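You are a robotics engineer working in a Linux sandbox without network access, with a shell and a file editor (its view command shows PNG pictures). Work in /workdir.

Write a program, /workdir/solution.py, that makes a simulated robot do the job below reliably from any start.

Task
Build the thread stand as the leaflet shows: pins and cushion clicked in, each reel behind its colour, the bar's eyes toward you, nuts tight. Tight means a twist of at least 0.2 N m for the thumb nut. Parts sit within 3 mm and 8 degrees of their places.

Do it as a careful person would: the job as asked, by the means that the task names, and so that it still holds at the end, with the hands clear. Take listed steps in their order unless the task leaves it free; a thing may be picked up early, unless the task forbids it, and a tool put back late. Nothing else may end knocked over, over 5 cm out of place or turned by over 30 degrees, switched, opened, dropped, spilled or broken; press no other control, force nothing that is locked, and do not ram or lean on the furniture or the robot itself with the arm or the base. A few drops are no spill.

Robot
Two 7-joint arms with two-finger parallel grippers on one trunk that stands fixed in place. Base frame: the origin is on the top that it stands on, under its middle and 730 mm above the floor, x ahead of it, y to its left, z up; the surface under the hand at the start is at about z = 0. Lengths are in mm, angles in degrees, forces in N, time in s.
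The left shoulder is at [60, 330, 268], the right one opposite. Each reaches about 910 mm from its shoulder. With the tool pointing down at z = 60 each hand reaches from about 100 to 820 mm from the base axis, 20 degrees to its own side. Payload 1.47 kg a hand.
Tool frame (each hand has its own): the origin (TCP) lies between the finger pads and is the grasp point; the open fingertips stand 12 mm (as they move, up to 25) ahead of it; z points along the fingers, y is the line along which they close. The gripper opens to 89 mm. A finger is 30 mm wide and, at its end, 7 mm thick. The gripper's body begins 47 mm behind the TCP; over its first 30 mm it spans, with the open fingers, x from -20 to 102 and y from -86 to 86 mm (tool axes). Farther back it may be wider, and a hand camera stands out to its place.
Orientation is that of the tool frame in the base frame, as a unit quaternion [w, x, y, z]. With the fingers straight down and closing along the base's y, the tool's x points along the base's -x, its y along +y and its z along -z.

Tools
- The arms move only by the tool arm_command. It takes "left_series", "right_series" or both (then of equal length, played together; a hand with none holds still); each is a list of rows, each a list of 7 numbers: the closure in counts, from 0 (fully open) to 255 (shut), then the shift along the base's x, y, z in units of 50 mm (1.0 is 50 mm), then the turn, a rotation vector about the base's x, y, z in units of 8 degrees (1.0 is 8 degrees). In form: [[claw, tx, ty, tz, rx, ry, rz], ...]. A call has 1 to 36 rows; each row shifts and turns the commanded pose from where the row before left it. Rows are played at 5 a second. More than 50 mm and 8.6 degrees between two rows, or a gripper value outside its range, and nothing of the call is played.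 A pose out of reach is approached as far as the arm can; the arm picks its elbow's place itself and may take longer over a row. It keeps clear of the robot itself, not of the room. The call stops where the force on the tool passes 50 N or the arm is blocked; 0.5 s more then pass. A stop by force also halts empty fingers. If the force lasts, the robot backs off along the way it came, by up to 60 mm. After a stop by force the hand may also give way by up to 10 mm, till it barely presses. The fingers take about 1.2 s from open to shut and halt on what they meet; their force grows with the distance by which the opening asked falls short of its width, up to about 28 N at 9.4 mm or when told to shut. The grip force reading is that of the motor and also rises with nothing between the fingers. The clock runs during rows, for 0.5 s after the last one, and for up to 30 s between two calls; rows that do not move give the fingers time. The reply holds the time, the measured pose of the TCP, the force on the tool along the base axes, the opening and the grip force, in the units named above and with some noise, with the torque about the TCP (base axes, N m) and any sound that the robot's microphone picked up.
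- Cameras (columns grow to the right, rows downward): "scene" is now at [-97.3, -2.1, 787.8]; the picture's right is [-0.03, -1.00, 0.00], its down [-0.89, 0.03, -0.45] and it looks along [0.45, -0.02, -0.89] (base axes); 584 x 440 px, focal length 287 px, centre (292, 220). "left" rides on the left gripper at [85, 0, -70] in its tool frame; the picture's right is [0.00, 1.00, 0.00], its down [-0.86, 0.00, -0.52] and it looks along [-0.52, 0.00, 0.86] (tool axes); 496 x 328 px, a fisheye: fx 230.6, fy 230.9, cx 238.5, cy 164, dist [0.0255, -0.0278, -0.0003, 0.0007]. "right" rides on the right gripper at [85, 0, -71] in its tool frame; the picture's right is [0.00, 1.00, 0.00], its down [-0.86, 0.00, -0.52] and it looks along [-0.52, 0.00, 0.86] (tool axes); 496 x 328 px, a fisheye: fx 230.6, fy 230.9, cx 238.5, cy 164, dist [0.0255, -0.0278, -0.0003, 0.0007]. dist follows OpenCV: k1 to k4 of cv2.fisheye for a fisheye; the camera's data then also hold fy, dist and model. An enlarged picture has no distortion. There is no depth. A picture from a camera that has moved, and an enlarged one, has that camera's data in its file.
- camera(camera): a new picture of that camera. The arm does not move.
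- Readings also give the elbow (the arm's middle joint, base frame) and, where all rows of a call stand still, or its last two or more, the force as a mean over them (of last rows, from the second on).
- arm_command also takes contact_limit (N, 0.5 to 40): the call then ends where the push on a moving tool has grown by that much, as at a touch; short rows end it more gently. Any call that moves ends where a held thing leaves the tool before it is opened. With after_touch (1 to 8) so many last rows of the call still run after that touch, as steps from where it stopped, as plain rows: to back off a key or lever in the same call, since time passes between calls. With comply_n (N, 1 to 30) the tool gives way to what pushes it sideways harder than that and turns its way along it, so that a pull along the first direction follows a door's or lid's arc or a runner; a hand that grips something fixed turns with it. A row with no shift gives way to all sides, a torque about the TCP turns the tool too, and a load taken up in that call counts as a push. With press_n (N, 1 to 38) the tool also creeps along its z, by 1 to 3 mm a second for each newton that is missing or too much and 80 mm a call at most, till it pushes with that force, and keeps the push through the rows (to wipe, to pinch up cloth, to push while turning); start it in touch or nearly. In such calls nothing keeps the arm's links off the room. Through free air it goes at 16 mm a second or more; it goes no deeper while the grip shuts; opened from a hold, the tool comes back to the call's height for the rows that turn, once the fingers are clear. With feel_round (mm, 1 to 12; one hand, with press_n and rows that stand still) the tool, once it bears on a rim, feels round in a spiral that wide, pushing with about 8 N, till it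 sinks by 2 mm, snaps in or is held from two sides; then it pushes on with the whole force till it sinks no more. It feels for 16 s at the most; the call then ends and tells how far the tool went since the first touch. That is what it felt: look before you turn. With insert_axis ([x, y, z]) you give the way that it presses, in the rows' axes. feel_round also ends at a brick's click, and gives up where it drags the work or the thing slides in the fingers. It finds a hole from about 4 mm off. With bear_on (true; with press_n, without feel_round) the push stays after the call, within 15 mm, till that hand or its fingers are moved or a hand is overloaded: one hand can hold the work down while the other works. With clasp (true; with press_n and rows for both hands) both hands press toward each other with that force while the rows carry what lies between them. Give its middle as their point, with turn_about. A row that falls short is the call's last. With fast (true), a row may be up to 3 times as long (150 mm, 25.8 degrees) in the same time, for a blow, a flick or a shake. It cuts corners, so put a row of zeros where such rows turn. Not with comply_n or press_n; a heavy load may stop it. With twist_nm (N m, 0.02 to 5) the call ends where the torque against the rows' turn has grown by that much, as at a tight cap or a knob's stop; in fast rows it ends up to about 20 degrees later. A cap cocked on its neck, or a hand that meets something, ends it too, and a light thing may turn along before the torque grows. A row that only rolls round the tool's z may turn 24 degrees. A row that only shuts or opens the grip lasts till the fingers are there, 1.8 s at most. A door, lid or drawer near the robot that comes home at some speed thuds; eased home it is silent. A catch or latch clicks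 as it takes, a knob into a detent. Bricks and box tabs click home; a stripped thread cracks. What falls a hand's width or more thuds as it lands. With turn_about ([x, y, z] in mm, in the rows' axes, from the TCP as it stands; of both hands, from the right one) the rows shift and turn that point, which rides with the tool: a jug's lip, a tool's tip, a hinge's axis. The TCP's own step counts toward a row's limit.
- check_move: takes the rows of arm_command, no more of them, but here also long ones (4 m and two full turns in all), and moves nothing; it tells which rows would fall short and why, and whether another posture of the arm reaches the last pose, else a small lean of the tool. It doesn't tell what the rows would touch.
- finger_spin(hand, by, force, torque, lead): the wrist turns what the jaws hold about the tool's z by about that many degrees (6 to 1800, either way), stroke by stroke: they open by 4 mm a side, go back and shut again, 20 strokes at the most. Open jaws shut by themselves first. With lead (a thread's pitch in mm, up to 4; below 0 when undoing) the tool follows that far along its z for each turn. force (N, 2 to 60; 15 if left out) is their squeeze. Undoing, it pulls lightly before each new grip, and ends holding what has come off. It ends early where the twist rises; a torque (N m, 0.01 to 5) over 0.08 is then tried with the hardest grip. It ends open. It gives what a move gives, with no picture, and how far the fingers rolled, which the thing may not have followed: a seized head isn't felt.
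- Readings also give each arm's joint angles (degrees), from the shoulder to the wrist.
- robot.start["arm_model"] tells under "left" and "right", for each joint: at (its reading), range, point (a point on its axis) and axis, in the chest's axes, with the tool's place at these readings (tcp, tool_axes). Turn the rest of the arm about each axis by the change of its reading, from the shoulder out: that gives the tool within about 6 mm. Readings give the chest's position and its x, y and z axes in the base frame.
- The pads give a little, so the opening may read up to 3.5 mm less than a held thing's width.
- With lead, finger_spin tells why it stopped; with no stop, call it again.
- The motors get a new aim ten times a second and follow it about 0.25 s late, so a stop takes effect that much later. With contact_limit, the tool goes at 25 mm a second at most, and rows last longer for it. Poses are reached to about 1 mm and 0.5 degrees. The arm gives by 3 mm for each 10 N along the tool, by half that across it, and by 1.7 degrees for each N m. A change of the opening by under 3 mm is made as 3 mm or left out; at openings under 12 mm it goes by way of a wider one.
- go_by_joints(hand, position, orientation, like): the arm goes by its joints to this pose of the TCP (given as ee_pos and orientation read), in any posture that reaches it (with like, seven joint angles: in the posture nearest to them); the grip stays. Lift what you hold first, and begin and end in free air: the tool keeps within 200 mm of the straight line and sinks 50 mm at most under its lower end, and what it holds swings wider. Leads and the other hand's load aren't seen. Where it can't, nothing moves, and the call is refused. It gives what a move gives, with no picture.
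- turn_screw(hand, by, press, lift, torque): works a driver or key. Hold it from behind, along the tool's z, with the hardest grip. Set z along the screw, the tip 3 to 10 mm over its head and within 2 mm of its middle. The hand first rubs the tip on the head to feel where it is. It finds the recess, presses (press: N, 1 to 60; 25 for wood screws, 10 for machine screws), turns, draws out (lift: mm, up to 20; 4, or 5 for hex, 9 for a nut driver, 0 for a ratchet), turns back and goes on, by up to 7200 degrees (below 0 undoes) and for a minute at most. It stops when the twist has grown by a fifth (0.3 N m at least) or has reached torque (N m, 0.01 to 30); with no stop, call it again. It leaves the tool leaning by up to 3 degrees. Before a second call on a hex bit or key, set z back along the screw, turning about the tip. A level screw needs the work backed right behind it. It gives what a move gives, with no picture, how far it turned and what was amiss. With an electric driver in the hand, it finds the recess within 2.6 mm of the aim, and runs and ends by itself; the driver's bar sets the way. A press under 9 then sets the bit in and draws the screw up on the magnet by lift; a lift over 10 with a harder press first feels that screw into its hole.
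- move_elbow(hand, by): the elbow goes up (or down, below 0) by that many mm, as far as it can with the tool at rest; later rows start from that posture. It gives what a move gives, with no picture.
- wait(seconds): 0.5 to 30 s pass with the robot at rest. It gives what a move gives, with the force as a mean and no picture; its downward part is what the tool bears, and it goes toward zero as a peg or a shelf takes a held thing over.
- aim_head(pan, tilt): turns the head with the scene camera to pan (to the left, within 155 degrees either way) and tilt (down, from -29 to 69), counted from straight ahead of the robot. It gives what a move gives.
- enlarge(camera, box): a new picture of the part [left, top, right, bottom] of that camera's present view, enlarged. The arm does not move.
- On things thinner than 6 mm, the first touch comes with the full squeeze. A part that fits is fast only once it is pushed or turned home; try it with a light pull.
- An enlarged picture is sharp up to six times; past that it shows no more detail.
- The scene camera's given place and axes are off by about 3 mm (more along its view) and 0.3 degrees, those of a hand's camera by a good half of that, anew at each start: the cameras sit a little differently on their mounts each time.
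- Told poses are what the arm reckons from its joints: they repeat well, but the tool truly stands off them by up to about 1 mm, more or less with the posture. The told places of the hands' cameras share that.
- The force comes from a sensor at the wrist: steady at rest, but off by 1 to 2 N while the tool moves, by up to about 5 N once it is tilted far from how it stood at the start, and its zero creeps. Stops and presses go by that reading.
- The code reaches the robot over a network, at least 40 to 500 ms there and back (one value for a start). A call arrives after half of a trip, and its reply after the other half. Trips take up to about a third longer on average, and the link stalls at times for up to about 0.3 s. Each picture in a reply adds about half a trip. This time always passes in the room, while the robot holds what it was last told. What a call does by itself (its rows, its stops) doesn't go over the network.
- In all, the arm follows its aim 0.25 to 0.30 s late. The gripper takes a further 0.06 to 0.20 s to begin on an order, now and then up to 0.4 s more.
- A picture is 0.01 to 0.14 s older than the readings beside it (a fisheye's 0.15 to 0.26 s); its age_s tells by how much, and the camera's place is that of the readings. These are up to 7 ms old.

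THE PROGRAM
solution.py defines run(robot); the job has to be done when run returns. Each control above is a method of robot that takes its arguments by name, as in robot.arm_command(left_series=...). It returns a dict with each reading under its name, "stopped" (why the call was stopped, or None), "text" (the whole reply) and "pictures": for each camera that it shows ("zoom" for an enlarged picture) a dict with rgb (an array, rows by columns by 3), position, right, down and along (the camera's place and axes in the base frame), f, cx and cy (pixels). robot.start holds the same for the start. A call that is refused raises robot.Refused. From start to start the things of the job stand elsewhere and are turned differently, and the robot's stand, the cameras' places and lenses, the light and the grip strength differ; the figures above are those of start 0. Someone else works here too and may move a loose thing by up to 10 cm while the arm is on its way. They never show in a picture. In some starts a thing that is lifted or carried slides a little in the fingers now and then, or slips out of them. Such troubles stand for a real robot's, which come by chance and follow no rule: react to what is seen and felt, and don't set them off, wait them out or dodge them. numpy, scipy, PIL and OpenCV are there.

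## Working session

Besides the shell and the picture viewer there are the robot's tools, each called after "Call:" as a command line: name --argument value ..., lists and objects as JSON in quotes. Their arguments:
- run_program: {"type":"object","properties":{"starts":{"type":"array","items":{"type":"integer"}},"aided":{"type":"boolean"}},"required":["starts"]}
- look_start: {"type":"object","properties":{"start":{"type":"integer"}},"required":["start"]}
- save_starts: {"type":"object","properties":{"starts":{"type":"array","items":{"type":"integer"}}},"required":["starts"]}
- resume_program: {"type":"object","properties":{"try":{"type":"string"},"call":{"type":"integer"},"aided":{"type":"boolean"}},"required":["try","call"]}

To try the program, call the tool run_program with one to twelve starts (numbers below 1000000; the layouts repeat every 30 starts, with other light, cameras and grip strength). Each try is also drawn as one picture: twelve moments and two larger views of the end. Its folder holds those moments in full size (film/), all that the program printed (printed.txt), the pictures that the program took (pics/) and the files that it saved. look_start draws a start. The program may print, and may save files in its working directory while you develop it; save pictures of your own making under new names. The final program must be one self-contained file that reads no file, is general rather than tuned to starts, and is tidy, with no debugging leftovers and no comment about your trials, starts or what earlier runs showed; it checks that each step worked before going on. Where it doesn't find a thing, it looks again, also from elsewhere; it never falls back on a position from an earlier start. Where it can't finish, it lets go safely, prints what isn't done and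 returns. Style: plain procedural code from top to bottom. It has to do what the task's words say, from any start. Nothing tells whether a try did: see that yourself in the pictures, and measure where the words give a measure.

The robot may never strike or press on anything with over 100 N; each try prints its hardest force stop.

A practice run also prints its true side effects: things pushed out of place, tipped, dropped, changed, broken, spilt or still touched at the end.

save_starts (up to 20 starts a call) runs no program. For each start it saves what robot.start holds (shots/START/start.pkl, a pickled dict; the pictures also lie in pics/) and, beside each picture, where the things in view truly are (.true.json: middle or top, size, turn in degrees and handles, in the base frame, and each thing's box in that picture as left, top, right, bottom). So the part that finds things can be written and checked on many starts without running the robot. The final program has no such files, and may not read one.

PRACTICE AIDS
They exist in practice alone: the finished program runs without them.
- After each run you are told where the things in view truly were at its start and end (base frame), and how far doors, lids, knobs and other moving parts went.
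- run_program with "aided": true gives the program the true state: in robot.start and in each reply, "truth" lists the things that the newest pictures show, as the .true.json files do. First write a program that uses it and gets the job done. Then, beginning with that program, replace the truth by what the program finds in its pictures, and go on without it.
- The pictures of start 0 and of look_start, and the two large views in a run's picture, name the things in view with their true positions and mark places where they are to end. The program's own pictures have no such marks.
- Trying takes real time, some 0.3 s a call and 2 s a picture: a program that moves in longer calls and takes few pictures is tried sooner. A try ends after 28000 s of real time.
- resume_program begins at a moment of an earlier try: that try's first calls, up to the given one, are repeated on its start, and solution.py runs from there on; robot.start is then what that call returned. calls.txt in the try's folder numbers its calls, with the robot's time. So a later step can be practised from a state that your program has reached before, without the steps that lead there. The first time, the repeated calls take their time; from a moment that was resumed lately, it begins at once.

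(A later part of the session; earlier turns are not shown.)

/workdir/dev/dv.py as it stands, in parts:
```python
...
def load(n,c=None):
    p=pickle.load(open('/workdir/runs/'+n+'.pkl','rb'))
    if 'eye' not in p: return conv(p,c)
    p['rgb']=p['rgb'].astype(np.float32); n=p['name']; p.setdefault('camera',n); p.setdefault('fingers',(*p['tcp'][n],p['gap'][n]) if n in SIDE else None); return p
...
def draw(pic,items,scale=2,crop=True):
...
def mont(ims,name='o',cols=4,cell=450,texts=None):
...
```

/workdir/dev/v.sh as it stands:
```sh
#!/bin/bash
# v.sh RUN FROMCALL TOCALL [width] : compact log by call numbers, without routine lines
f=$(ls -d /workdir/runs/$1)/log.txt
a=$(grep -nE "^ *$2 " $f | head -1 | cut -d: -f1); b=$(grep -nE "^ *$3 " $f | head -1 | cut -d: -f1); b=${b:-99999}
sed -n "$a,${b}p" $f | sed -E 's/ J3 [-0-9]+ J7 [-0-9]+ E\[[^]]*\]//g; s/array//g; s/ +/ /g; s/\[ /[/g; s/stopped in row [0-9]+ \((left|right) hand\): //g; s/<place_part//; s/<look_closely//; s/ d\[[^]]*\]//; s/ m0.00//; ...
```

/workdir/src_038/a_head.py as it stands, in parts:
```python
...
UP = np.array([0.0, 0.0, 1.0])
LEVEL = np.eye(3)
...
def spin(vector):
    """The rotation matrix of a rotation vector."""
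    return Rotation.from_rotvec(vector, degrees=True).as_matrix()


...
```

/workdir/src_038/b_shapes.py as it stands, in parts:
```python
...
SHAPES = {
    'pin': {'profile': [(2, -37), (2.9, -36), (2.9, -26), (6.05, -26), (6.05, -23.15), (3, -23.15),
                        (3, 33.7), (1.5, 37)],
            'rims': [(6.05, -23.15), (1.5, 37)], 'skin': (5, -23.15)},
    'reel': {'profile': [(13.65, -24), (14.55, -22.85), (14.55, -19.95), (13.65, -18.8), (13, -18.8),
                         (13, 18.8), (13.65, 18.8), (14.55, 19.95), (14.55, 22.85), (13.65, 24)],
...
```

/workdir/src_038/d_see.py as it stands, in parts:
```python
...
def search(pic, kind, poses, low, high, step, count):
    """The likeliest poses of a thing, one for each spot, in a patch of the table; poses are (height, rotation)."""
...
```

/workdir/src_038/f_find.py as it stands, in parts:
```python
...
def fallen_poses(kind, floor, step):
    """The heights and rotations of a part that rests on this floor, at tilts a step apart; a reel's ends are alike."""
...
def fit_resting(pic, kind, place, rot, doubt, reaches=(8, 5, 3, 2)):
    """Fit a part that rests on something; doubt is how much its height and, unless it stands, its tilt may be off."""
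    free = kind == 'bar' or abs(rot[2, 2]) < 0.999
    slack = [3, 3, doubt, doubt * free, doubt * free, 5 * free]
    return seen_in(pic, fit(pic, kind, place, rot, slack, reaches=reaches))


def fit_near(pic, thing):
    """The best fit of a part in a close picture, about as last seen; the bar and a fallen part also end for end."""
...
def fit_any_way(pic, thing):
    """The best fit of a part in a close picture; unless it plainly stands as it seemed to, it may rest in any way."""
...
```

```bash
cd /workdir; dev/v.sh 039_start241 715 800 220
```

```text
 near nut [462.2 -315.8 13.7] sc 0.85 [0.21, 0.93] was [464. -314.2 14. ] 0.87 tilt 0 T None
717 arm take | r [461.8 -316.1 56.5] y125.7 g38.8 F[0. -0.2 -1.1] 
720 arm take | r [461.7 -316.1 33.5] y125.7 g38.8 F[0. -0.2 -1.1] 
722 arm lift | r [462.8 -315.7 47.9] y125.7 g24.8 F[0. -0.1 -1.8] 
 base_in base [266.6 -37.9 -0. ] tilt 0.0 yaw -91.5 sc 0.44 T [(([266, -37, 64]), -92.0, 0)]
 held True nut off [-0.5 0.2 20. ] tilt 0.2 lean 0.3 sc 0.87 Toff [0. 0. 0] Ttilt None
728 arm lower | r [311.3 76.4 158.8] y-132.0 g24.8 F[0.1 -0.3 -1.7] 
729 arm lower | r [312. 76.6 150.4] y-132.0 g24.8 F[0.5 -0.1 -0.9] touch 
 insert True nut short 5.5 click False
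730 fin screw_down<finish_seat<attempt | r [311.7 76. 146.3] y87.7 g38.1 F[0. 0. -1.4] ['fingers rolled: 1040.0', 'strokes: 7']
731 fin screw_down<finish_seat<attempt | r [312. 76. 143.1] y86.8 g38.1 F[0.2 0. -1.3] ['fingers rolled: 900.0', 'strokes: 6']
732 fin screw_down<finish_seat<attempt | r [311.5 75.7 141.9] y-114.8 g38.1 F[0.2 0. -1. ] the twist at the wrist rose to the torque asked for ['fingers rolled: 244.0', 'strokes: 4']
 part_in True nut [311.8 76.6 124.7] tilt 0.0 yaw -91.5 sc 0.79 d [0.2 0.7 -0.2] T None
=== fill True nut [-115. 42. 125] call 735
 near nut [464.7 -362.5 13.7] sc 0.88 [0.21, 0.88] was [466.4 -361.1 14. ] 0.88 tilt 0 T None
741 arm take | r [465.5 -364. 56.4] y167.7 g38.1 F[0.2 0.1 -1. ] 
743 arm take | r [464.2 -362.7 33.2] y168.2 g38.1 F[0.2 0.2 -1.1] 
745 arm lift | r [463.6 -362.7 47. ] y168.2 g26.4 F[0. 0.1 -1.7] 
746 arm bring | r [463.9 -362.8 185.9] y168.2 g26.4 F[0.2 0.1 -1.6] 
747 arm bring | r [462.4 -359.6 185.7] y168.2 g26.4 F[0.2 0.1 -1.7] 
 DROP nut [462.4 -359.6 185.6]
 SEEN nut [([459.0, -354.0, 14.0], 0, 0.75)] T []
 part_in False nut [305.4 -152.9 133.4] tilt 0.0 yaw -91.5 sc 0.02 d [0.2 0.3 8.4] T None
 near nut [461.1 -357.2 8.8] sc 0.73 [0.2, 0.89] was [459.1 -353.9 14. ] 0.75 tilt 0 T None
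774 arm take | r [460.4 -357.4 52.6] y168.3 g38.8 F[0.2 0.3 -1.2] 
777 arm take | r [461.1 -356.6 29.5] y167.8 g38.8 F[-0.3 -0.3 1.5] 
779 arm lift | r [460.3 -356.9 41.7] y167.8 g26.4 F[0.2 0. -1.9] 
 base_in base [265.5 -37.6 0. ] tilt 0.0 yaw -91.6 sc 0.73 T [(([266, -37, 64]), -92.0, 0)]
 held True nut off [-0.6 0.1 22.2] tilt -0.0 lean 0.0 sc 0.71 Toff [0. 0. 0] Ttilt None
785 arm lower | r [304.4 -153.5 161.2] y-150.0 g26.4 F[0.3 0.1 -1.7] 
786 arm lower | r [304.4 -153.7 144.2] y-150.0 g26.4 F[0.3 0.3 -1.8] 
 insert True nut short -3.0 click False
788 arm screw_down<finish_seat | r [304.4 -154.5 142. ] y-150.0 g38.8 F[0.2 0.2 -1.2] 
791 fin screw_down<finish_seat<attempt | r [304.3 -153.2 142.7] y8.8 g40.3 F[0.1 0.2 -1.1] ['fingers rolled: 1100.0', 'strokes: 7']
792 fin screw_down<finish_seat<attempt | r [304.3 -153. 143.9] y8.5 g38.4 F[0. 0.4 -1.2] ['fingers rolled: 900.0', 'strokes: 6']
793 fin screw_down<finish_seat<attempt | r [304.6 -154.4 145. ] y8.3 g38.4 F[-0.1 0.3 -1.3] ['fingers rolled: 900.0', 'strokes: 6']
794 fin screw_down<finish_seat<attempt | r [305. -154.1 145.2] y7.5 g38.4 F[0.1 0.1 -1.2] ['fingers rolled: 900.0', 'strokes: 6']
795 fin screw_down<finish_seat<attempt | r [304.2 -153.8 146.5] y7.3 g38.4 F[0.2 0.3 -1. ] ['fingers rolled: 900.0', 'strokes: 6']
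796 fin screw_down<finish_seat<attempt | r [304.2 -154. 147.6] y16.7 g38.4 F[0.2 0.3 -1.1] ['fingers rolled: 890.0', 'strokes: 6']
797 fin screw_down<finish_seat<attempt | r [303.9 -154.6 149.1] y16.4 g38.4 F[0.1 0.6 -1.2] ['fingers rolled: 900.0', 'strokes: 6']
=== fill False nut [115. 42. 125] call 799
```

```bash
cd /workdir; grep -nE "^(76[5-9]|77[0-9]|78[0-9]) .*enl" runs/039_start241/log.txt | cut -c1-120; cat dev/dv.py dev/t57.py; for s in 240 242 249; do dev/s.sh 039_start$s; done
```

```text
1143:765 1762.4 enl survey scene p373  
1144:766 1762.4 enl survey scene p374  
1145:767 1762.4 enl survey scene p375  
1154:768 1762.4 enl part_in scene p376  
1160:773 1795.7 enl look_closely<take right p377  
1172:783 1816.5 enl measure_base right p378  
1174:784 1816.5 enl measure_held right p379  
import sys,pickle,glob,time,numpy as np,cv2
for _f in sorted(glob.glob('/workdir/src/[a-z]_*.py')): exec(compile(open(_f).read(),_f,'exec'))
np.set_printoptions(precision=2,suppress=True,linewidth=170)
def conv(raw,c=None):
    A=np.array([raw['right'],raw['down'],raw['along']],float).T; e=np.array(raw['position'],float)
    if c is not None: e=e+A@c[:3]; A=A@spin(c[3:6])
    return dict(rgb=raw['rgb'].astype(np.float32),eye=e,axes=A,f=raw['f'],centre=np.array([raw['cx'],raw['cy']],float),fields={},fingers=None,camera='scene',tcp=raw.get('tcp'))
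def load(n,c=None):
    p=pickle.load(open('/workdir/runs/'+n+'.pkl','rb'))
    if 'eye' not in p: return conv(p,c)
    p['rgb']=p['rgb'].astype(np.float32); n=p['name']; p.setdefault('camera',n); p.setdefault('fingers',(*p['tcp'][n],p['gap'][n]) if n in SIDE else None); return p
def truth(pic,name): return [(np.array(t['centre'],float),t['yaw'],t['tilt']) for t in (pic['truth'] or []) if t['name']==name]
def draw(pic,items,scale=2,crop=True):
    im=cv2.resize(pic['rgb'][:,:,::-1].astype(np.uint8),None,fx=scale,fy=scale,interpolation=cv2.INTER_CUBIC); U=[]
    for t in items:
        u=project(pic,open_outline(pic,t['kind'],t['place'],t['rot'])[0])*scale; U.append(u)
        for a in u: cv2.circle(im,(int(a[0]),int(a[1])),1 if crop else 0,(255,255,0),-1)
    if crop and U:
        U=np.vstack(U); c=(U.min(0)+U.max(0))/2; w=min((U.max(0)-U.min(0)).max()/2*1.15+8,700)
        im=cv2.getRectSubPix(im,(int(2*w),int(2*w)),(int(c[0]),int(c[1])))
    return im
def mont(ims,name='o',cols=4,cell=450,texts=None):
    out=[]
    for i,im in enumerate(ims):
        s=cell/max(im.shape[:2]); im=cv2.resize(im,None,fx=s,fy=s,interpolation=cv2.INTER_AREA if s<1 else cv2.INTER_CUBIC)
        if texts: cv2.putText(im,texts[i],(3,13),0,0.45,(0,255,255),1)
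        out.append(im)
    rows=[]
    for i in range(0,len(out),cols):
        H=max(m.shape[0] for m in out[i:i+cols]); row=np.zeros((H,cols*cell,3),np.uint8)
        for j,m in enumerate(out[i:i+cols]): row[:m.shape[0],j*cell:j*cell+m.shape[1]]=m
        rows.append(row)
    cv2.imwrite('/workdir/pics/'+name+'.png',np.vstack(rows))
exec(open('/workdir/dev/dv.py').read())
ims=[]
for n in sys.argv[1:]:
    p=load(n); ims.append(p['rgb'][:,:,::-1].astype(np.uint8)); print(n,p['rgb'].shape)
mont(ims,cols=min(3,len(ims)),cell=600)
039_start240 pi@111 pi@134 pi@157 re@212[D] re@296[TDU] re@351[TD] th!FAIL@388[pTD] th!FAIL@471[ppp] th!FAIL@555[ppp] cu!FAIL@610[TDp] cu@677[p] ba!FAIL@709[TD] ba!FAIL@757 ba!FAIL@805 nu@880[D] nu!FAIL@945[D] nu!FAIL@1025[pp] nu!FAIL@1095[pp] 
039_start242 pi@96 pi@117 pi@140 re@194[TD] re@248[TD] re@299[TD] th!FAIL@343[TDp] th!FAIL@427[ppp] th!FAIL@510[ppp] cu!FAIL@587[TDiih] cu!FAIL@677[ppp] cu!FAIL@767[ppp] ba@838[D] nu@897[D] nu!FAIL@961[D] nu!FAIL@1030 nu!FAIL@1101[p] 
039_start249 pi@91 pi@114 pi@133 re@191[D] re@246[TD] re@300[TD] th!FAIL@351[TDp] th@449[pU] cu@503[TD] ba!FAIL@535[D] ba!FAIL@583 ba!FAIL@631 nu@705[TD] nu!FAIL@768[TD] nu!FAIL@845[p] nu!FAIL@924[pp] 
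```

```bash
cd /workdir; for s in 240 242 249; do echo == $s; grep -E "near nut|DROP nut|SEEN nut|held .* nut|insert .* nut|look_closely<take" runs/039_start$s/log.txt | grep -A40 -m1 "near nut" | cut -c1-150 | head -34; done; python dev/t57.py 039_start241/p377 039_start241/p379
```

```text
== 240
    near nut [ 413.5 -265.2   13.2] tilt 0.0 yaw 0.0 sc 0.88 m0.00 [0.26, 0.97] was [ 412.5 -265.1   14. ] 0.90 tilt 0 T None
    DROP nut [ 418.  -268.6  115.7]
    SEEN nut [([413.0, -312.0, 14.0], 0, 0.92)] T []
856 1790.4 go_ travel<look_closely<take | r [ 413.7 -312.3  205.1] d[ 83.6  53.4 -25.1] y113.8 g38.8 F[ 1.  -0.3  0.3] J3 16 J7 63 E[   2 -299  558]  
858 1796.8 enl look_closely<take right p452  
    near nut [ 413.8 -312.    13.5] tilt 0.0 yaw 0.0 sc 0.86 m0.00 [0.24, 1.0] was [ 413.1 -312.4   14. ] 0.92 tilt 0 T None
    held True nut off [ 0.7 -0.1 21.9] tilt -0.2 lean -0.2 sc 0.87 Toff [0. 0. 0.] Ttilt None
    insert True nut short 5.4 click False
883 1990.3 go_ travel<look_closely<take | r [ 416.9 -268.8  204.7] d[ 137.8 -385.2   -0.3] y-180.0 g38.0 F[ 0.9 -0.6  0.7] J3 2 J7 9 E[  12 -334  562]
885 1997.6 enl look_closely<take right p456  
    near nut [ 418.  -269.4   13.6] tilt 0.0 yaw 0.0 sc 0.87 m0.00 [0.23, 0.94] was [ 417.1 -269.6   14. ] 0.90 tilt 0 T None
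    DROP nut [ 422.4 -272.8  124.1]
    SEEN nut [([421.0, -290.0, 14.0], 0, 0.87)] T []
915 2047.0 go_ travel<look_closely<take | r [ 421.4 -289.7  205.4] d[ 91.4  74.9 -24.2] y180.0 g38.8 F[ 0.7 -0.5  1.2] J3 1 J7 6 E[  13 -333  562]  
917 2053.5 enl look_closely<take right p473  
    near nut [ 423.6 -290.1    8.8] tilt 0.0 yaw 0.0 sc 0.75 m0.00 [0.23, 0.95] was [ 420.7 -289.7   14. ] 0.87 tilt 0 T None
    held True nut off [ 8.1 -0.1 22.7] tilt -0.0 lean 0.0 sc 0.69 Toff [0. 0. 0.] Ttilt None
    insert True nut short -3.0 click False
    SEEN nut [([583.0, 80.0, 14.0], 0, 0.38)] T []
    SEEN nut [([357.0, -144.0, 21.0], 120, np.float64(0.44))] T []
998 2688.2 go_ travel<look_closely<take | r [ 352.  -141.7  205. ] d[ 21.9 222.7 -25.2] y160.6 g38.8 F[ 1.4 -1.4  1.6] J3 2 J7 56 E[  -3 -369  556]  
1000 2694.4 enl look_closely<take right p514  
    near nut [ 344.5 -126.5   20.9] tilt 119.2 yaw 152.7 sc 0.10 m0.00 [0.03, 0.08] was [ 356.7 -143.8   21. ] 0.18 tilt 120 T None
    SEEN nut [] T []
    SEEN nut [([583.0, 80.0, 14.0], 0, 0.39)] T []
    SEEN nut [] T []
    SEEN nut [([583.0, 80.0, 14.0], 0, 0.38)] T []
== 242
    near nut [ 514.5 -361.6   13.7] tilt 0.0 yaw 0.0 sc 0.87 m0.00 [0.24, 1.03] was [ 513.9 -363.2   14. ] 0.91 tilt 0 T None
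    DROP nut [ 513.8 -358.2  168.8]
    SEEN nut [([513.0, -360.0, 14.0], 0, 0.9)] T []
874 2506.1 go_ travel<look_closely<take | r [ 513.5 -359.7  204.9] d[183.8   5.7 -25.3] y120.3 g38.8 F[-0.4 -0.1 -0.7] J3 1 J7 56 E[ 106 -333  562]  
876 2512.8 enl look_closely<take right p454  
    near nut [ 513.8 -358.9   14. ] tilt 0.0 yaw 0.0 sc 0.87 m0.00 [0.25, 1.04] was [ 513.2 -360.    14. ] 0.90 tilt 0 T None
    held True nut off [-0.8  0.  20.7] tilt -0.0 lean 0.1 sc 0.85 Toff [0. 0. 0.] Ttilt None
    insert True nut short 5.7 click False
900 2717.7 go_ travel<look_closely<take | r [ 514.4 -318.5  205. ] d[ 195.9 -389.4    0. ] y174.2 g38.0 F[-0.7 -0.4 -0.8] J3 -1 J7 7 E[ 105 -329  562]
902 2724.4 enl look_closely<take right p458  
    near nut [ 515.2 -315.1   13.7] tilt 0.0 yaw 0.0 sc 0.86 m0.00 [0.24, 1.0] was [ 514.8 -316.1   14. ] 0.82 tilt 0 T None
    DROP nut [ 512.2 -320.8  203.3]
    SEEN nut [([510.0, -364.0, 14.0], 0, 0.78)] T []
933 2779.4 go_ travel<look_closely<take | r [ 510.2 -364.4  204.6] d[180.7   0.4 -25.2] y168.2 g38.8 F[-0.8 -0.3 -0.7] J3 0 J7 8 E[ 103 -333  563]  
935 2786.1 enl look_closely<take right p475  
    near nut [ 514.  -365.8    8.8] tilt 0.0 yaw 0.0 sc 0.74 m0.00 [0.25, 1.0] was [ 509.7 -364.2   14. ] 0.78 tilt 0 T None
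    held True nut off [ 7.6  0.1 22.6] tilt 0.0 lean 0.0 sc 0.71 Toff [0. 0. 0.] Ttilt None
    insert True nut short -3.1 click False
    SEEN nut [] T []
    SEEN nut [] T []
    SEEN nut [] T []
    SEEN nut [] T []
    SEEN nut [] T []
    SEEN nut [([342.0, -263.0, 21.0], 120, np.float64(0.45))] T []
1099 3729.5 go_ travel<look_closely<take | r [ 336.6 -263.   204.8] d[  6.1 101.6 -24.9] y-179.8 g38.4 F[-1.3 -0.4 -0.4] J3 16 J7 4 E[-101 -308  517] 
1101 3736.0 enl look_closely<take right p592  
    near nut [ 327.5 -275.3   21. ] tilt 120.3 yaw 0.6 sc 0.20 m0.00 [0.28, 0.47] was [ 341.8 -263.    21. ] 0.19 tilt 120 T None
== 249
    near nut [ 514.2 -211.9   13.2] tilt 0.0 yaw 0.0 sc 0.78 m0.00 [0.25, 1.02] was [ 513.7 -212.    14. ] 0.88 tilt 0 T None
    DROP nut [ 509.4 -212.9  125.6]
    SEEN nut [([509.0, -213.0, 14.0], 0, 0.87)] T []
682 1381.0 go_ travel<look_closely<take | r [ 508.8 -213.8  205. ] d[179.  151.6 -25.2] y-132.2 g38.8 F[-0.9  0.1  0.1] J3 1 J7 -33 E[ 112 -317  561] 
684 1388.2 enl look_closely<take right p334  
    near nut [ 509.5 -212.6   13.4] tilt 0.0 yaw 0.0 sc 0.76 m0.00 [0.24, 1.0] was [ 509.2 -212.7   14. ] 0.87 tilt 0 T None
    held True nut off [ 1.1 -0.1 19.3] tilt 0.0 lean 0.0 sc 0.81 Toff [0. 0. 0.] Ttilt None
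    insert True nut short 5.5 click False
708 1581.0 go_ travel<look_closely<take | r [ 513.8 -165.6  204.7] d[ 155.4 -368.6   -0.3] y-167.9 g38.1 F[-1.2 -0.3  0.1] J3 0 J7 8 E[ 128 -306  557]
710 1587.5 enl look_closely<take right p338  
    near nut [ 515.  -164.6   13.9] tilt 0.0 yaw 0.0 sc 0.84 m0.00 [0.22, 0.99] was [ 514.2 -164.9   14. ] 0.84 tilt 0 T None
    DROP nut [ 489.6 -139.8  205.1]
    SEEN nut [([503.0, -119.0, 14.0], 0, 0.81)] T []
739 1633.5 go_ travel<look_closely<take | r [ 503.4 -118.4  204.6] d[173.5 246.4 -25.6] y-162.2 g38.8 F[-1.  -0.2  0. ] J3 3 J7 8 E[ 133 -297  555]  
741 1640.0 enl look_closely<take right p355  
    near nut [ 507.7 -120.2    9.1] tilt 0.0 yaw 0.0 sc 0.70 m0.00 [0.24, 1.0] was [ 503.3 -119.1   14. ] 0.81 tilt 0 T None
    held True nut off [-8.1 -0.2 22.8] tilt 0.2 lean 0.2 sc 0.69 Toff [0. 0. 0.] Ttilt None
    insert True nut short -2.8 click False
    SEEN nut [([398.0, 405.0, 14.0], 0, 0.43)] T []
796 2193.4 go_ travel<look_closely<take | l [398.3 405.2 205. ] d[ 68.2  39.9 -25. ] y-144.1 g38.8 F[ 0.2 -0.6 -0.1] J3 6 J7 21 E[  1 303 559]  
798 2199.8 enl look_closely<take left p377  
    near nut [378.1 389.7  10.4] tilt 0.0 yaw 0.0 sc 0.31 m0.00 [0.17, 0.32] was [397.9 405.3  14. ] 0.43 tilt 0 T None
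    SEEN nut [] T []
    SEEN nut [] T []
    SEEN nut [([400.0, 407.0, 10.0], 0, 0.39)] T []
870 2398.0 go_ travel<look_closely<take | l [400.8 407.5 204.9] d[ 71.1  42.5 -24.8] y-138.2 g38.8 F[ 0.  -0.6 -0.3] J3 7 J7 26 E[  4 302 559]  
872 2404.7 enl look_closely<take left p435  
    near nut [381.9 392.8   9. ] tilt 0.0 yaw 0.0 sc 0.25 m0.00 [0.18, 0.33] was [400.5 407.4  10. ] 0.39 tilt 0 T None
    SEEN nut [] T []
    SEEN nut [([398.0, 405.0, 14.0], 0, 0.4)] T []
922 2535.0 go_ travel<look_closely<take | l [397.8 404.9 204.9] d[ 67.8  39.7 -24.8] y66.3 g38.8 F[ 0.  -0.7  0.1] J3 -16 J7 -120 E[ -9 351 557]  
924 2541.5 enl look_closely<take left p474  
    near nut [385.7 407.   16.1] tilt 0.0 yaw 0.0 sc 0.23 m0.00 [0.29, 0.55] was [397.8 405.3  14. ] 0.40 tilt 0 T None
039_start241/p377 (496, 496, 3)
039_start241/p379 (496, 496, 3)
```

View /workdir/pics/o.png

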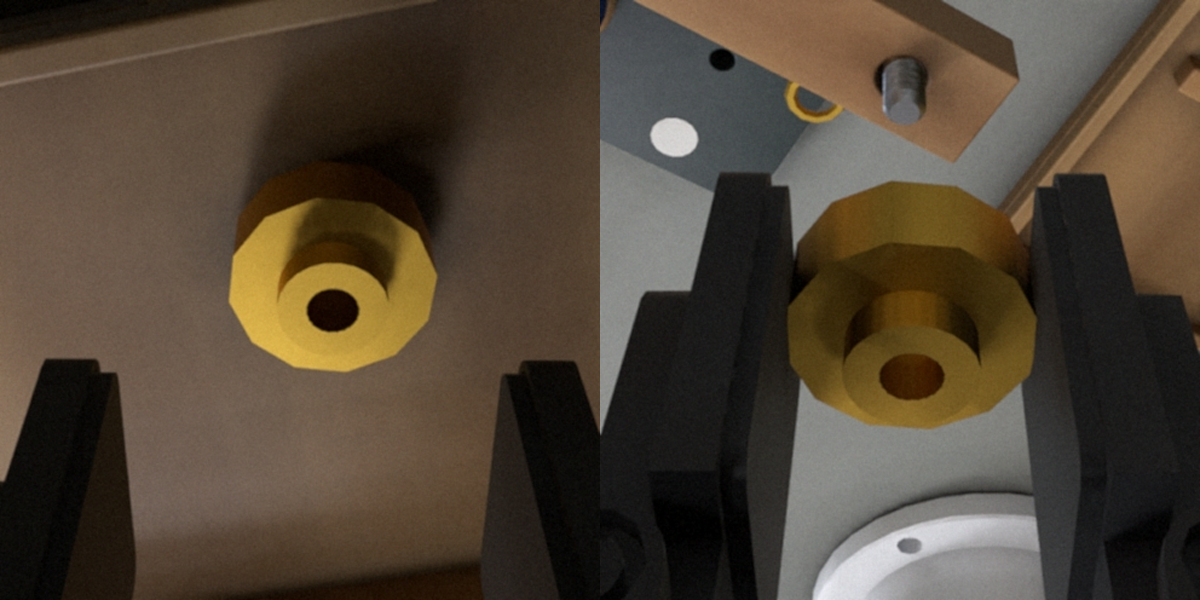

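```bash
cd /workdir; cat > dev/t70.py <<'E'
exec(open('/workdir/dev/dv.py').read())
C=[('039_start241/p377',[459.1,-353.9,14]),('039_start240/p473',[420.7,-289.7,14]),('039_start242/p475',[509.7,-364.2,14]),('039_start249/p355',[503.3,-119.1,14]),
('039_start240/p452',[413.1,-312.4,14]),('039_start242/p454',[513.2,-360,14]),('039_start249/p334',[509.2,-212.7,14])]
ims=[];tx=[]
for n,pl in C:
    p=load(n); pl=np.array(pl)
    th={'kind':'nut','place':pl,'rot':LEVEL,'doubtful':True}
    r=fit_any_way(p,th)
    print(n,'any',r['place'],r['rot'][2,2].round(2),round(r['score'],2))
    for floor in (0,6,13,19):
        for g in search(p,'nut',fallen_poses('nut',floor,15),pl[:2]-22,pl[:2]+22,1.5,3):
            f=fit_resting(p,'nut',*g,3)
            if f['score']>0.45: print('   ',floor,g[0],g[1][2,2].round(2),'->',f['place'],f['rot'][2,2].round(2),round(f['score'],2))
    u=fit_near(p,dict(th,rot=spin([0,180,0]),place=pl-UP))
    print('   flipped',u['place'],u['rot'][2,2].round(2),round(u['score'],2))
    ims+= [draw(p,[r]),draw(p,[u])]; tx+=[f"{r['score']:.2f}",f"{u['score']:.2f}"]
mont(ims[:12],cols=4,cell=350,texts=tx)
E
python dev/t70.py
```

```text
039_start241/p377 any [ 461.14 -357.18    8.81] 1.0 0.73
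    0 [ 461.1 -356.4    8. ] 1.0 -> [ 461.01 -357.14    8.6 ] 1.0 0.73
    6 [ 464.1 -357.9   14. ] 1.0 -> [ 461.14 -357.18    8.81] 1.0 0.73
   flipped [ 460.97 -357.16   12.6 ] -1.0 0.61
039_start240/p473 any [ 423.62 -290.07    8.76] 1.0 0.75
    0 [ 437.7  -292.2    14.97] -0.5 -> [ 436.75 -292.62   12.13] -0.44 0.51
    6 [ 427.2  -290.7    17.49] 0.71 -> [ 423.94 -289.97   11.99] 0.78 0.51
   flipped [ 423.55 -290.07   12.61] -1.0 0.61
039_start242/p475 any [ 513.99 -365.81    8.79] 1.0 0.74
    0 [ 513.2 -365.2    8. ] 1.0 -> [ 513.9  -365.79    8.63] 1.0 0.73
    6 [ 517.7  -366.7    15.28] 0.97 -> [ 515.29 -366.24   10.73] 1.0 0.52
   flipped [ 513.9  -365.78   12.63] -1.0 0.6
039_start249/p355 any [ 507.71 -120.15    9.14] 1.0 0.7
    0 [ 506.8 -120.1    8. ] 1.0 -> [ 507.56 -120.2     8.91] 1.0 0.69
    6 [ 506.8 -120.1   13. ] -1.0 -> [ 507.59 -120.19   12.94] -1.0 0.58
   flipped [ 507.61 -120.19   12.98] -1.0 0.58
039_start240/p452 any [ 413.83 -312.02   13.54] 1.0 0.86
    0 [ 412.1 -308.9    8. ] 1.0 -> [ 413.79 -311.93   13.4 ] 1.0 0.85
    6 [ 413.6 -311.9   14. ] 1.0 -> [ 413.83 -312.01   13.53] 1.0 0.86
    13 [ 415.1 -316.4   21. ] 1.0 -> [ 413.88 -312.14   13.74] 1.0 0.87
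   flipped [ 413.78 -311.98   17.48] -1.0 0.52
039_start242/p454 any [ 513.79 -358.89   13.97] 1.0 0.87
    0 [ 512.2 -355.     8. ] 1.0 -> [ 513.7  -358.73   13.72] 1.0 0.86
    6 [ 513.7 -358.    14. ] 1.0 -> [ 513.78 -358.88   13.96] 1.0 0.87
    13 [ 515.2 -362.5   21. ] 1.0 -> [ 513.89 -359.05   14.24] 1.0 0.87
   flipped [ 513.7  -358.76   17.76] -1.0 0.53
039_start249/p334 any [ 509.46 -212.62   13.42] 1.0 0.76
    0 [ 506.7 -215.2    8. ] 1.0 -> [ 509.39 -212.7    13.27] 1.0 0.76
    6 [ 509.7 -212.2   14. ] 1.0 -> [ 509.46 -212.62   13.42] 1.0 0.76
   flipped [ 509.43 -212.72   17.26] -1.0 0.48
```

View /workdir/pics/o.png

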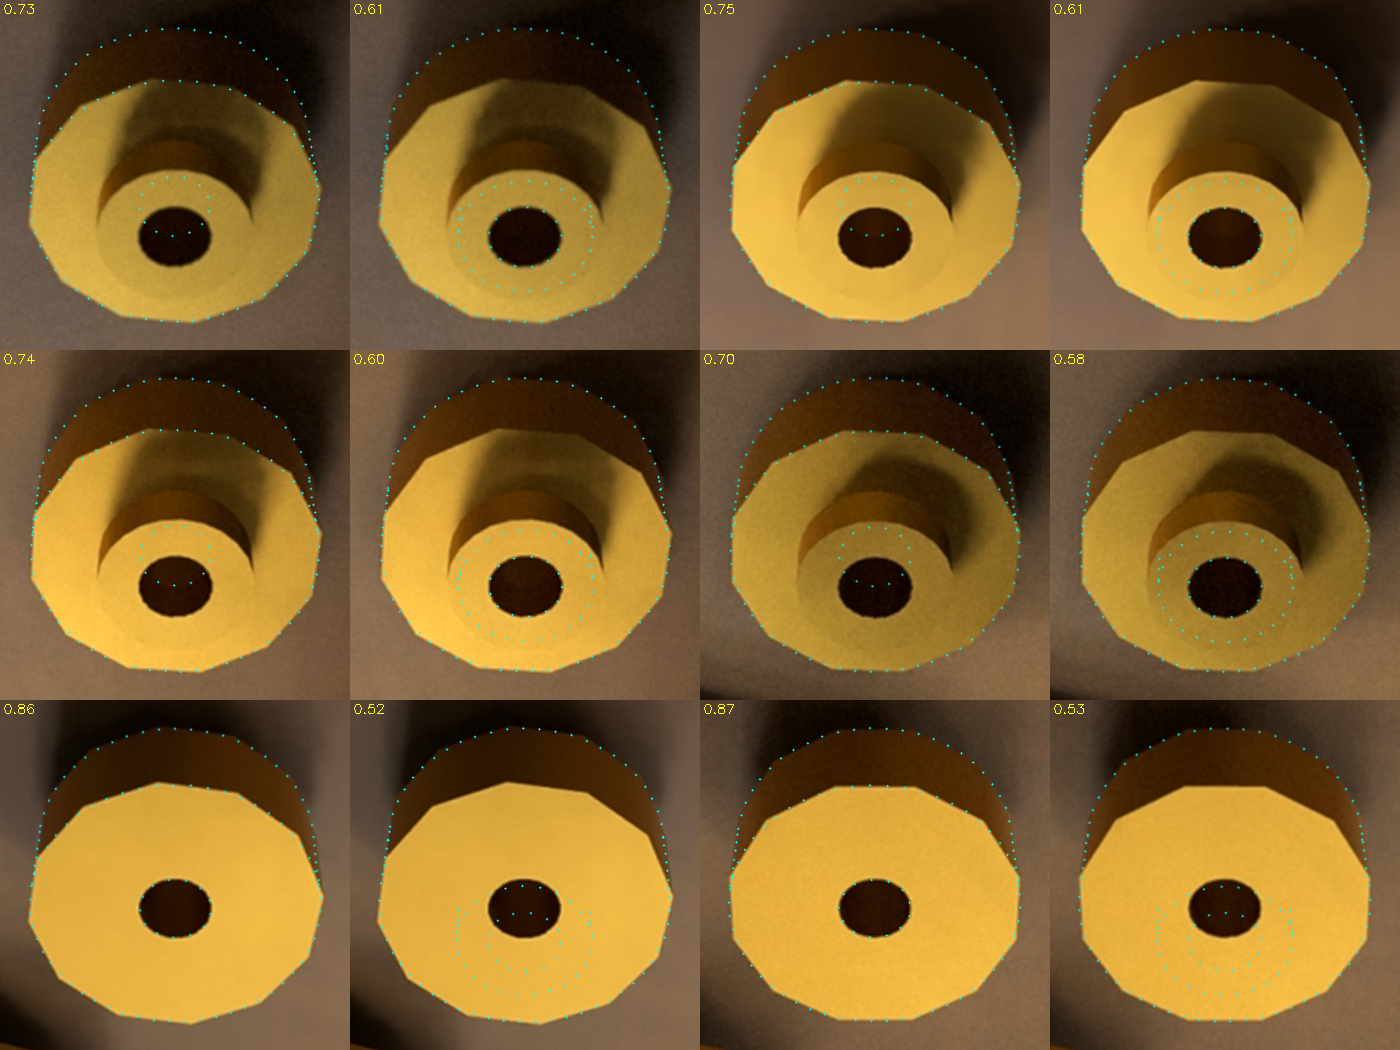

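```bash
cd /workdir; cat > dev/t71.py <<'E'
exec(open('/workdir/dev/dv.py').read())
C=[('039_start241/p377',[459.1,-353.9,14]),('039_start240/p473',[420.7,-289.7,14]),('039_start242/p475',[509.7,-364.2,14]),('039_start249/p355',[503.3,-119.1,14]),
('039_start240/p452',[413.1,-312.4,14]),('039_start242/p454',[513.2,-360,14]),('039_start249/p334',[509.2,-212.7,14])]
P=[(load(n),np.array(pl)) for n,pl in C]
for r in (6.75,7,7.25):
  for rims in ([(r,-8)],[],[(r,-8),(r,-3)]):
    SHAPES['nut']['profile']=[(r,-8),(r,-3),(13.25,-3),(13.25,7)]
    SHAPES['nut']['rims']=[(13.25,7),(3.25,7),(13.25,-3),(3.25,-8)]+rims
    out=[]
    for p,pl in P:
        th={'kind':'nut','place':pl,'rot':LEVEL,'doubtful':True}
        a=fit_near(p,th); u=fit_near(p,dict(th,rot=spin([0,180,0]),place=pl-UP))
        out.append(f"{a['score']:.2f}/{u['score']:.2f}")
    print(r,len(rims),out)
E
python dev/t71.py; for s in 240 243 244 249; do echo == $s; grep -E "near bar|DROP bar|SEEN bar|S bar" runs/039_start$s/log.txt | cut -c1-170 | head -6; done
```

```text
6.75 1 ['0.73/0.69', '0.75/0.70', '0.73/0.70', '0.69/0.65', '0.87/0.58', '0.87/0.58', '0.76/0.48']
6.75 0 ['0.73/0.72', '0.75/0.73', '0.73/0.74', '0.69/0.69', '0.87/0.61', '0.87/0.62', '0.76/0.50']
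6.75 2 ['0.73/0.67', '0.75/0.69', '0.73/0.68', '0.69/0.64', '0.87/0.53', '0.87/0.53', '0.76/0.43']
7 1 ['0.73/0.74', '0.75/0.78', '0.73/0.74', '0.69/0.73', '0.87/0.57', '0.87/0.58', '0.76/0.47']
7 0 ['0.73/0.74', '0.75/0.77', '0.73/0.75', '0.69/0.73', '0.87/0.61', '0.87/0.62', '0.76/0.51']
7 2 ['0.73/0.74', '0.75/0.78', '0.73/0.75', '0.69/0.74', '0.87/0.52', '0.87/0.52', '0.76/0.43']
7.25 1 ['0.73/0.72', '0.75/0.71', '0.73/0.71', '0.69/0.66', '0.87/0.56', '0.87/0.57', '0.76/0.48']
7.25 0 ['0.73/0.73', '0.75/0.74', '0.73/0.75', '0.69/0.68', '0.87/0.61', '0.87/0.62', '0.76/0.52']
7.25 2 ['0.73/0.70', '0.75/0.70', '0.73/0.70', '0.69/0.65', '0.87/0.50', '0.87/0.51', '0.76/0.44']
== 240
    S bar [ 303.2 -216.7   20. ] tilt 0.0 yaw 0.3 sc 0.87 m0.87 [0.25, 0.4]
    S bar [ 302.8 -217.    20. ] tilt 0.0 yaw 0.2 sc 0.84 m0.84 [0.25, 0.4]
    S bar [ 302.5 -217.3   20. ] tilt 0.0 yaw 0.2 sc 0.82 m0.82 [0.26, 0.4]
    S bar [ 302.3 -217.    20. ] tilt 0.0 yaw 0.1 sc 0.83 m0.83 [0.26, 0.4]
    S bar [ 302.  -216.7   20. ] tilt 0.0 yaw 0.3 sc 0.87 m0.87 [0.25, 0.4]
    S bar [ 302.3 -216.8   20. ] tilt 0.0 yaw 0.2 sc 0.87 m0.87 [0.25, 0.4]
== 243
    S bar [ 404.6 -166.3   20. ] tilt 0.0 yaw -0.1 sc 0.63 m0.63 [0.26, 0.61]
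    S bar [ 404.5 -166.3   20. ] tilt 0.0 yaw -0.1 sc 0.63 m0.63 [0.26, 0.62]
    S bar [ 404.5 -166.3   20. ] tilt 0.0 yaw -0.1 sc 0.63 m0.63 [0.26, 0.61]
    S bar [ 404.5 -166.3   20. ] tilt 0.0 yaw -0.1 sc 0.63 m0.63 [0.26, 0.6]
    S bar [ 404.7 -166.4   20. ] tilt 0.0 yaw -0.1 sc 0.63 m0.63 [0.26, 0.61]
    S bar [ 404.6 -166.4   20. ] tilt 0.0 yaw -0.1 sc 0.63 m0.63 [0.26, 0.61]
== 244
    S bar [ 355.4 -265.2   20. ] tilt 0.0 yaw -0.2 sc 0.78 m0.78 [0.33, 0.51]
    S bar [ 355.1 -265.8   20. ] tilt 0.0 yaw -0.0 sc 0.77 m0.77 [0.33, 0.51]
    S bar [ 355.  -266.2   20. ] tilt 0.0 yaw 0.0 sc 0.79 m0.79 [0.33, 0.51]
    S bar [ 355.6 -265.8   20. ] tilt 0.0 yaw 0.0 sc 0.78 m0.78 [0.33, 0.52]
    S bar [ 355.3 -265.7   20. ] tilt 0.0 yaw -0.1 sc 0.76 m0.76 [0.33, 0.51]
    S bar [ 355.5 -265.9   20. ] tilt 0.0 yaw -0.1 sc 0.79 m0.79 [0.33, 0.52]
== 249
    S bar [ 404.4 -115.8   20. ] tilt 0.0 yaw -0.1 sc 0.64 m0.64 [0.31, 0.62]
    S bar [ 403.8 -115.7   20. ] tilt 0.0 yaw -0.0 sc 0.64 m0.64 [0.31, 0.62]
    S bar [ 403.8 -115.7   20. ] tilt 0.0 yaw -0.1 sc 0.63 m0.63 [0.31, 0.61]
    S bar [ 403.8 -115.7   20. ] tilt 0.0 yaw -0.1 sc 0.63 m0.63 [0.31, 0.62]
    S bar [ 403.8 -115.7   20. ] tilt 0.0 yaw -0.1 sc 0.64 m0.64 [0.31, 0.61]
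    S bar [ 403.7 -115.6   20. ] tilt 0.0 yaw -0.1 sc 0.64 m0.64 [0.31, 0.62]
```

```bash
cd /workdir; for s in 240 243 244 249 241 242 245 246; do echo == $s; grep -E -A60 "DROP bar" runs/039_start$s/log.txt | grep -E "DROP bar|SEEN bar|near bar|table_pictures<survey" | cut -c1-170 | head -6; done
```

```text
== 240
    DROP bar [ 300.  -174.7  205.1]
694 1524.5 enl table_pictures<survey scene p308  
695 1524.5 enl table_pictures<survey scene p309  
696 1524.5 enl table_pictures<survey scene p310  
    SEEN bar [] T [([298.0, -154.0, 13.0], 0.0, 90)]
710 1524.5 enl table_pictures<survey scene p324  
== 243
    DROP bar [335.7 -32.1 204.7]
609 1435.6 enl table_pictures<survey scene p206  
610 1435.6 enl table_pictures<survey scene p207  
611 1435.6 enl table_pictures<survey scene p208  
    SEEN bar [] T [([334.0, 6.0, 21.0], -9.0, 173)]
625 1435.6 enl table_pictures<survey scene p222  
== 244
    DROP bar [ 352.5 -226.6  204.5]
998 2657.4 enl table_pictures<survey scene p417  
999 2657.4 enl table_pictures<survey scene p418  
1000 2657.4 enl table_pictures<survey scene p419  
    SEEN bar [] T [([351.0, -200.0, 13.0], 3.0, 90)]
1014 2657.4 enl table_pictures<survey scene p433  
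== 249
    DROP bar [386.4 -27.2 205.4]
520 1135.1 enl table_pictures<survey scene p190  
521 1135.1 enl table_pictures<survey scene p191  
522 1135.1 enl table_pictures<survey scene p192  
    SEEN bar [] T [([395.0, -17.0, 27.0], -8.0, 90)]
536 1135.1 enl table_pictures<survey scene p206  
== 241
    DROP bar [ 359.6 -271.6  202.4]
625 1383.2 enl table_pictures<survey scene p314  
626 1383.2 enl table_pictures<survey scene p315  
627 1383.2 enl table_pictures<survey scene p316  
    SEEN bar [([358.0, -272.0, 20.0], 0, 0.76)] T [([359.0, -276.0, 20.0], 0.0, 0)]
    near bar [ 359.  -273.    19.4] tilt 1.8 yaw 0.1 sc 0.80 m0.00 [0.24, 0.36] was [ 358.2 -272.3   20. ] 0.76 tilt 0 T (array([ 359., -276.,   20.]), 0.0, 0)
== 242
    DROP bar [ 407.4 -261.   158.6]
802 2362.0 enl table_pictures<survey scene p417  
803 2362.0 enl table_pictures<survey scene p418  
804 2362.0 enl table_pictures<survey scene p419  
    SEEN bar [([407.0, -261.0, 20.0], 0, 0.51)] T [([408.0, -265.0, 20.0], 0.0, 0)]
    near bar [ 408.  -261.8   19.3] tilt 1.6 yaw -0.1 sc 0.77 m0.00 [0.31, 0.51] was [ 407.3 -261.5   20. ] 0.51 tilt 0 T (array([ 408., -265.,   20.]), 0.0, 0)
== 245
    DROP bar [ 403.5 -213.1  204.3]
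796 1861.0 enl table_pictures<survey scene p342  
797 1861.0 enl table_pictures<survey scene p343  
798 1861.0 enl table_pictures<survey scene p344  
    SEEN bar [([404.0, -214.0, 20.0], 0, 0.59)] T [([404.0, -218.0, 20.0], 0.0, 0)]
    near bar [ 403.6 -214.9   19.2] tilt 1.9 yaw 0.4 sc 0.81 m0.00 [0.28, 0.44] was [ 404.1 -213.7   20. ] 0.59 tilt 0 T (array([ 404., -218.,   20.]), 0.0, 0)
== 246
```

```bash
cd /workdir; python - <<'E'
import glob,re
for d in sorted(glob.glob('runs/0*_start*')):
    try: L=open(d+'/log.txt').read().split('\n')
    except: continue
    for i,l in enumerate(L):
        if re.search(r'no longer|has left|leaves|slipped',l):
            nxt=[m for m in L[i:] if m.startswith('=== fill')]
            w=nxt[0].split() if nxt else ['','','?','?']
            print(d[5:],w[2],w[3],re.sub(r' d\[.*?E\[[^]]*\]','',l)[:150])
E
```

```text
(no output)
```

```bash
cd /workdir; python dev/t57.py 039_start240/p310 039_start243/p207 039_start244/p419 039_start249/p191
```

```text
039_start240/p310 (440, 584, 3)
039_start243/p207 (440, 584, 3)
039_start244/p419 (440, 584, 3)
039_start249/p191 (440, 584, 3)
```

View /workdir/pics/o.png

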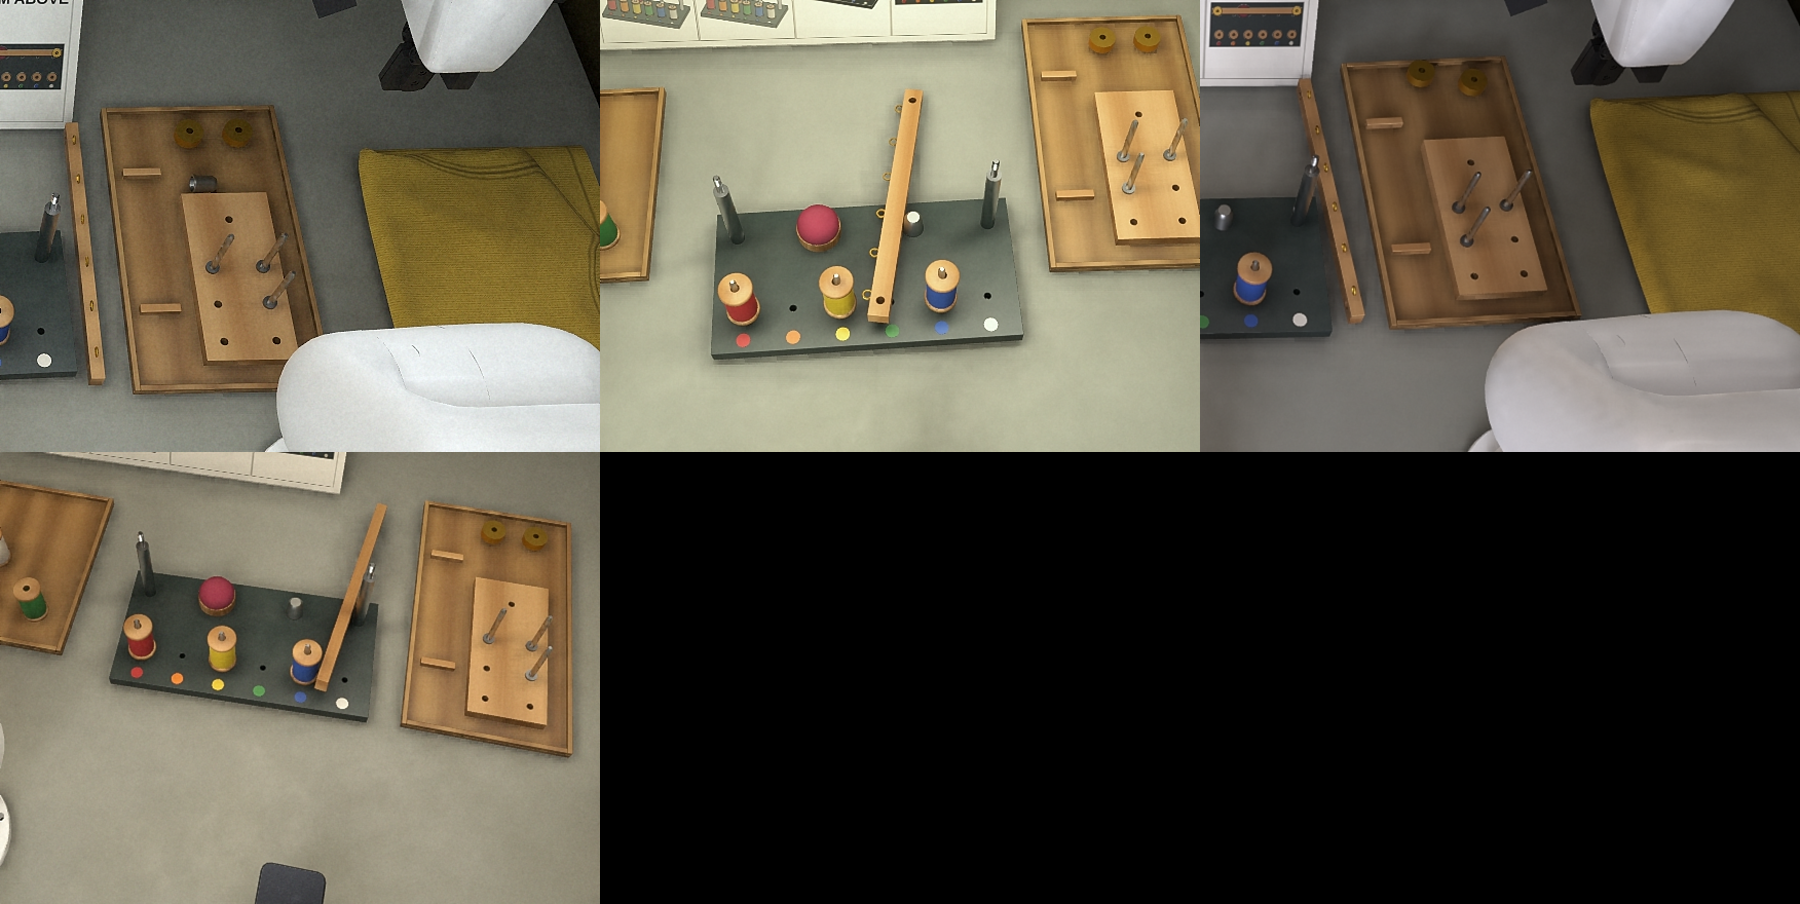

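```bash
cd /workdir; cat runs/03[0-9]*/log.txt | grep -oE "\] [a-z][^\[]*$" | sed -E 's/[0-9.]+/N/g' | sort | uniq -c | sort -rn | head -20; ls runs | cut -d_ -f1 | sort | uniq -c | awk '{printf "%s:%s ",$2,$1}'
```

```text
    575 ] stopped in row N (right hand): touch 
    564 ] call N
    181 ] stopped in row N (left hand): touch 
     21 ] tilt N yaw N sc N mN  -N
     13 ] tilt N yaw N sc N mN  N
      9 ] tilt N yaw -N sc -N mN  N
      8 ] tilt N yaw N sc -N mN  N
      8 ] tilt N yaw -N sc -N mN  -N
      6 ] tilt N yaw N sc -N mN  -N
      6 ] tilt N yaw -N sc N mN  -N
      5 ] tilt N yaw -N sc N mN  N
      4 ] stopped in row N (right hand): the held thing left the tool 
      1 ] stopped in row N (right hand): the force on the tool passed its limit at N N (the readings are from after the stop) 
      1 ] stopped in row N (left hand): the held thing left the tool 
002:1 004:1 005:1 006:1 007:1 008:1 009:1 010:3 011:1 012:8 013:1 014:6 015:1 016:1 017:1 018:2 019:4 020:8 021:1 022:8 023:8 024:3 025:1 026:6 027:1 028:1 029:4 030:8 031:1 032:1 033:1 034:4 035:4 036:6 037:12 038:1 039:12 041:4 
```

```bash
cd /workdir; python - <<'E'
import glob,re
n=0
for d in sorted(glob.glob('runs/0*_start*')):
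    try: L=open(d+'/log.txt').read().split('\n')
    except: continue
    n+=sum(l.startswith('=== fill') for l in L)
    for i,l in enumerate(L):
        if 'left the tool' in l:
            nxt=[m for m in L[i:] if m.startswith('=== fill')]
            w=nxt[0].split() if nxt else ['','','?','?']
            print(d[5:],w[2],w[3],re.sub(r' d\[.*?E\[[^]]*\]','',l)[:110])
print(n)
E
```

```text
020_start7 ? ?  16   39.8 arm slide_base<face_base<prepare_base | l [341.8 105.4  92.3] | r [151.  -29.4  90.5] stopped in ro
020_start7 ? ?  31   69.2 arm slide_base<face_base<prepare_base | l [374.9  58.4  92. ] | r [143.4  30.5  88.8] stopped in ro
023_start12 False thimble 407  808.9 go_ travel<stand_up | r [149.4 124.2 205. ] stopped (right hand): the held thing left the tool ['he
023_start16 True reel 268  434.8 arm rise<travel | l [314.8 222.7 205.4] stopped in row 6 (left hand): the held thing left the tool 
023_start16 True bar 489  862.9 arm rise<travel | r [ 404.5 -216.1  204.9] stopped in row 5 (right hand): the held thing left the t
026_start3 True cushion 709 1664.3 arm rise<travel | r [ 419.5 -237.   204.6] stopped in row 6 (right hand): the held thing left the t
035_start46 False pin 450 1084.8 go_ hand_over<set_right | l [375.1 234.6 280.6] stopped (right hand): the held thing left the tool 
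035_start46 False pin 552 1423.8 arm rise<travel | r [ 263.7 -270.9  205.4] stopped in row 5 (right hand): the held thing left the t
037_start226 False thimble 344  737.4 go_ travel<bring<place_part | r [ 399.3 -267.   204.4] stopped (right hand): the held thing left th
037_start234 False nut 457  938.1 go_ travel<bring<place_part | r [418.3 -63.8 206.8] stopped (right hand): the held thing left the t
037_start235 True reel 275  550.0 arm rise<travel | l [314.9 223.1 204.7] stopped in row 5 (left hand): the held thing left the tool 
039_start241 False nut 1009 3258.4 arm take | r [155.3 -48.7  27.6] stopped in row 2 (right hand): the held thing left the tool 
039_start242 False cushion 586 1649.1 arm rise<travel | r [308.5  -6.7  81. ] stopped in row 3 (right hand): the held thing left the tool
039_start243 False nut 746 1623.0 arm bring<place_part | r [ 431.1 -103.8  205.8] stopped in row 5 (right hand): the held thing left 
039_start244 False reel 184  411.1 go_ travel<bring<bring | l [275.2  86.1 207.3] stopped (left hand): the held thing left the tool ['
039_start244 True reel 321  734.2 arm travel<lay_by | l [162.2 -47.8 135.6] stopped in row 2 (left hand): the held thing left the too
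039_start244 False thimble 502 1271.0 arm set_gap<take<attempt | r [ 268.7 -418.5   42.3] stopped in row 2 (right hand): the held thing l
039_start244 False cushion 790 2078.8 arm travel | r [ 375.7 -350.6  131.7] stopped in row 3 (right hand): the held thing left the tool 
039_start244 False cushion 900 2418.0 go_ travel<put_back | r [ 443.4 -273.1  203.3] stopped (right hand): the held thing left the tool [
039_start245 True pin 129  263.2 go_ travel<bring<bring | r [ 273.3 -121.7  207.2] stopped (right hand): the held thing left the too
949
```

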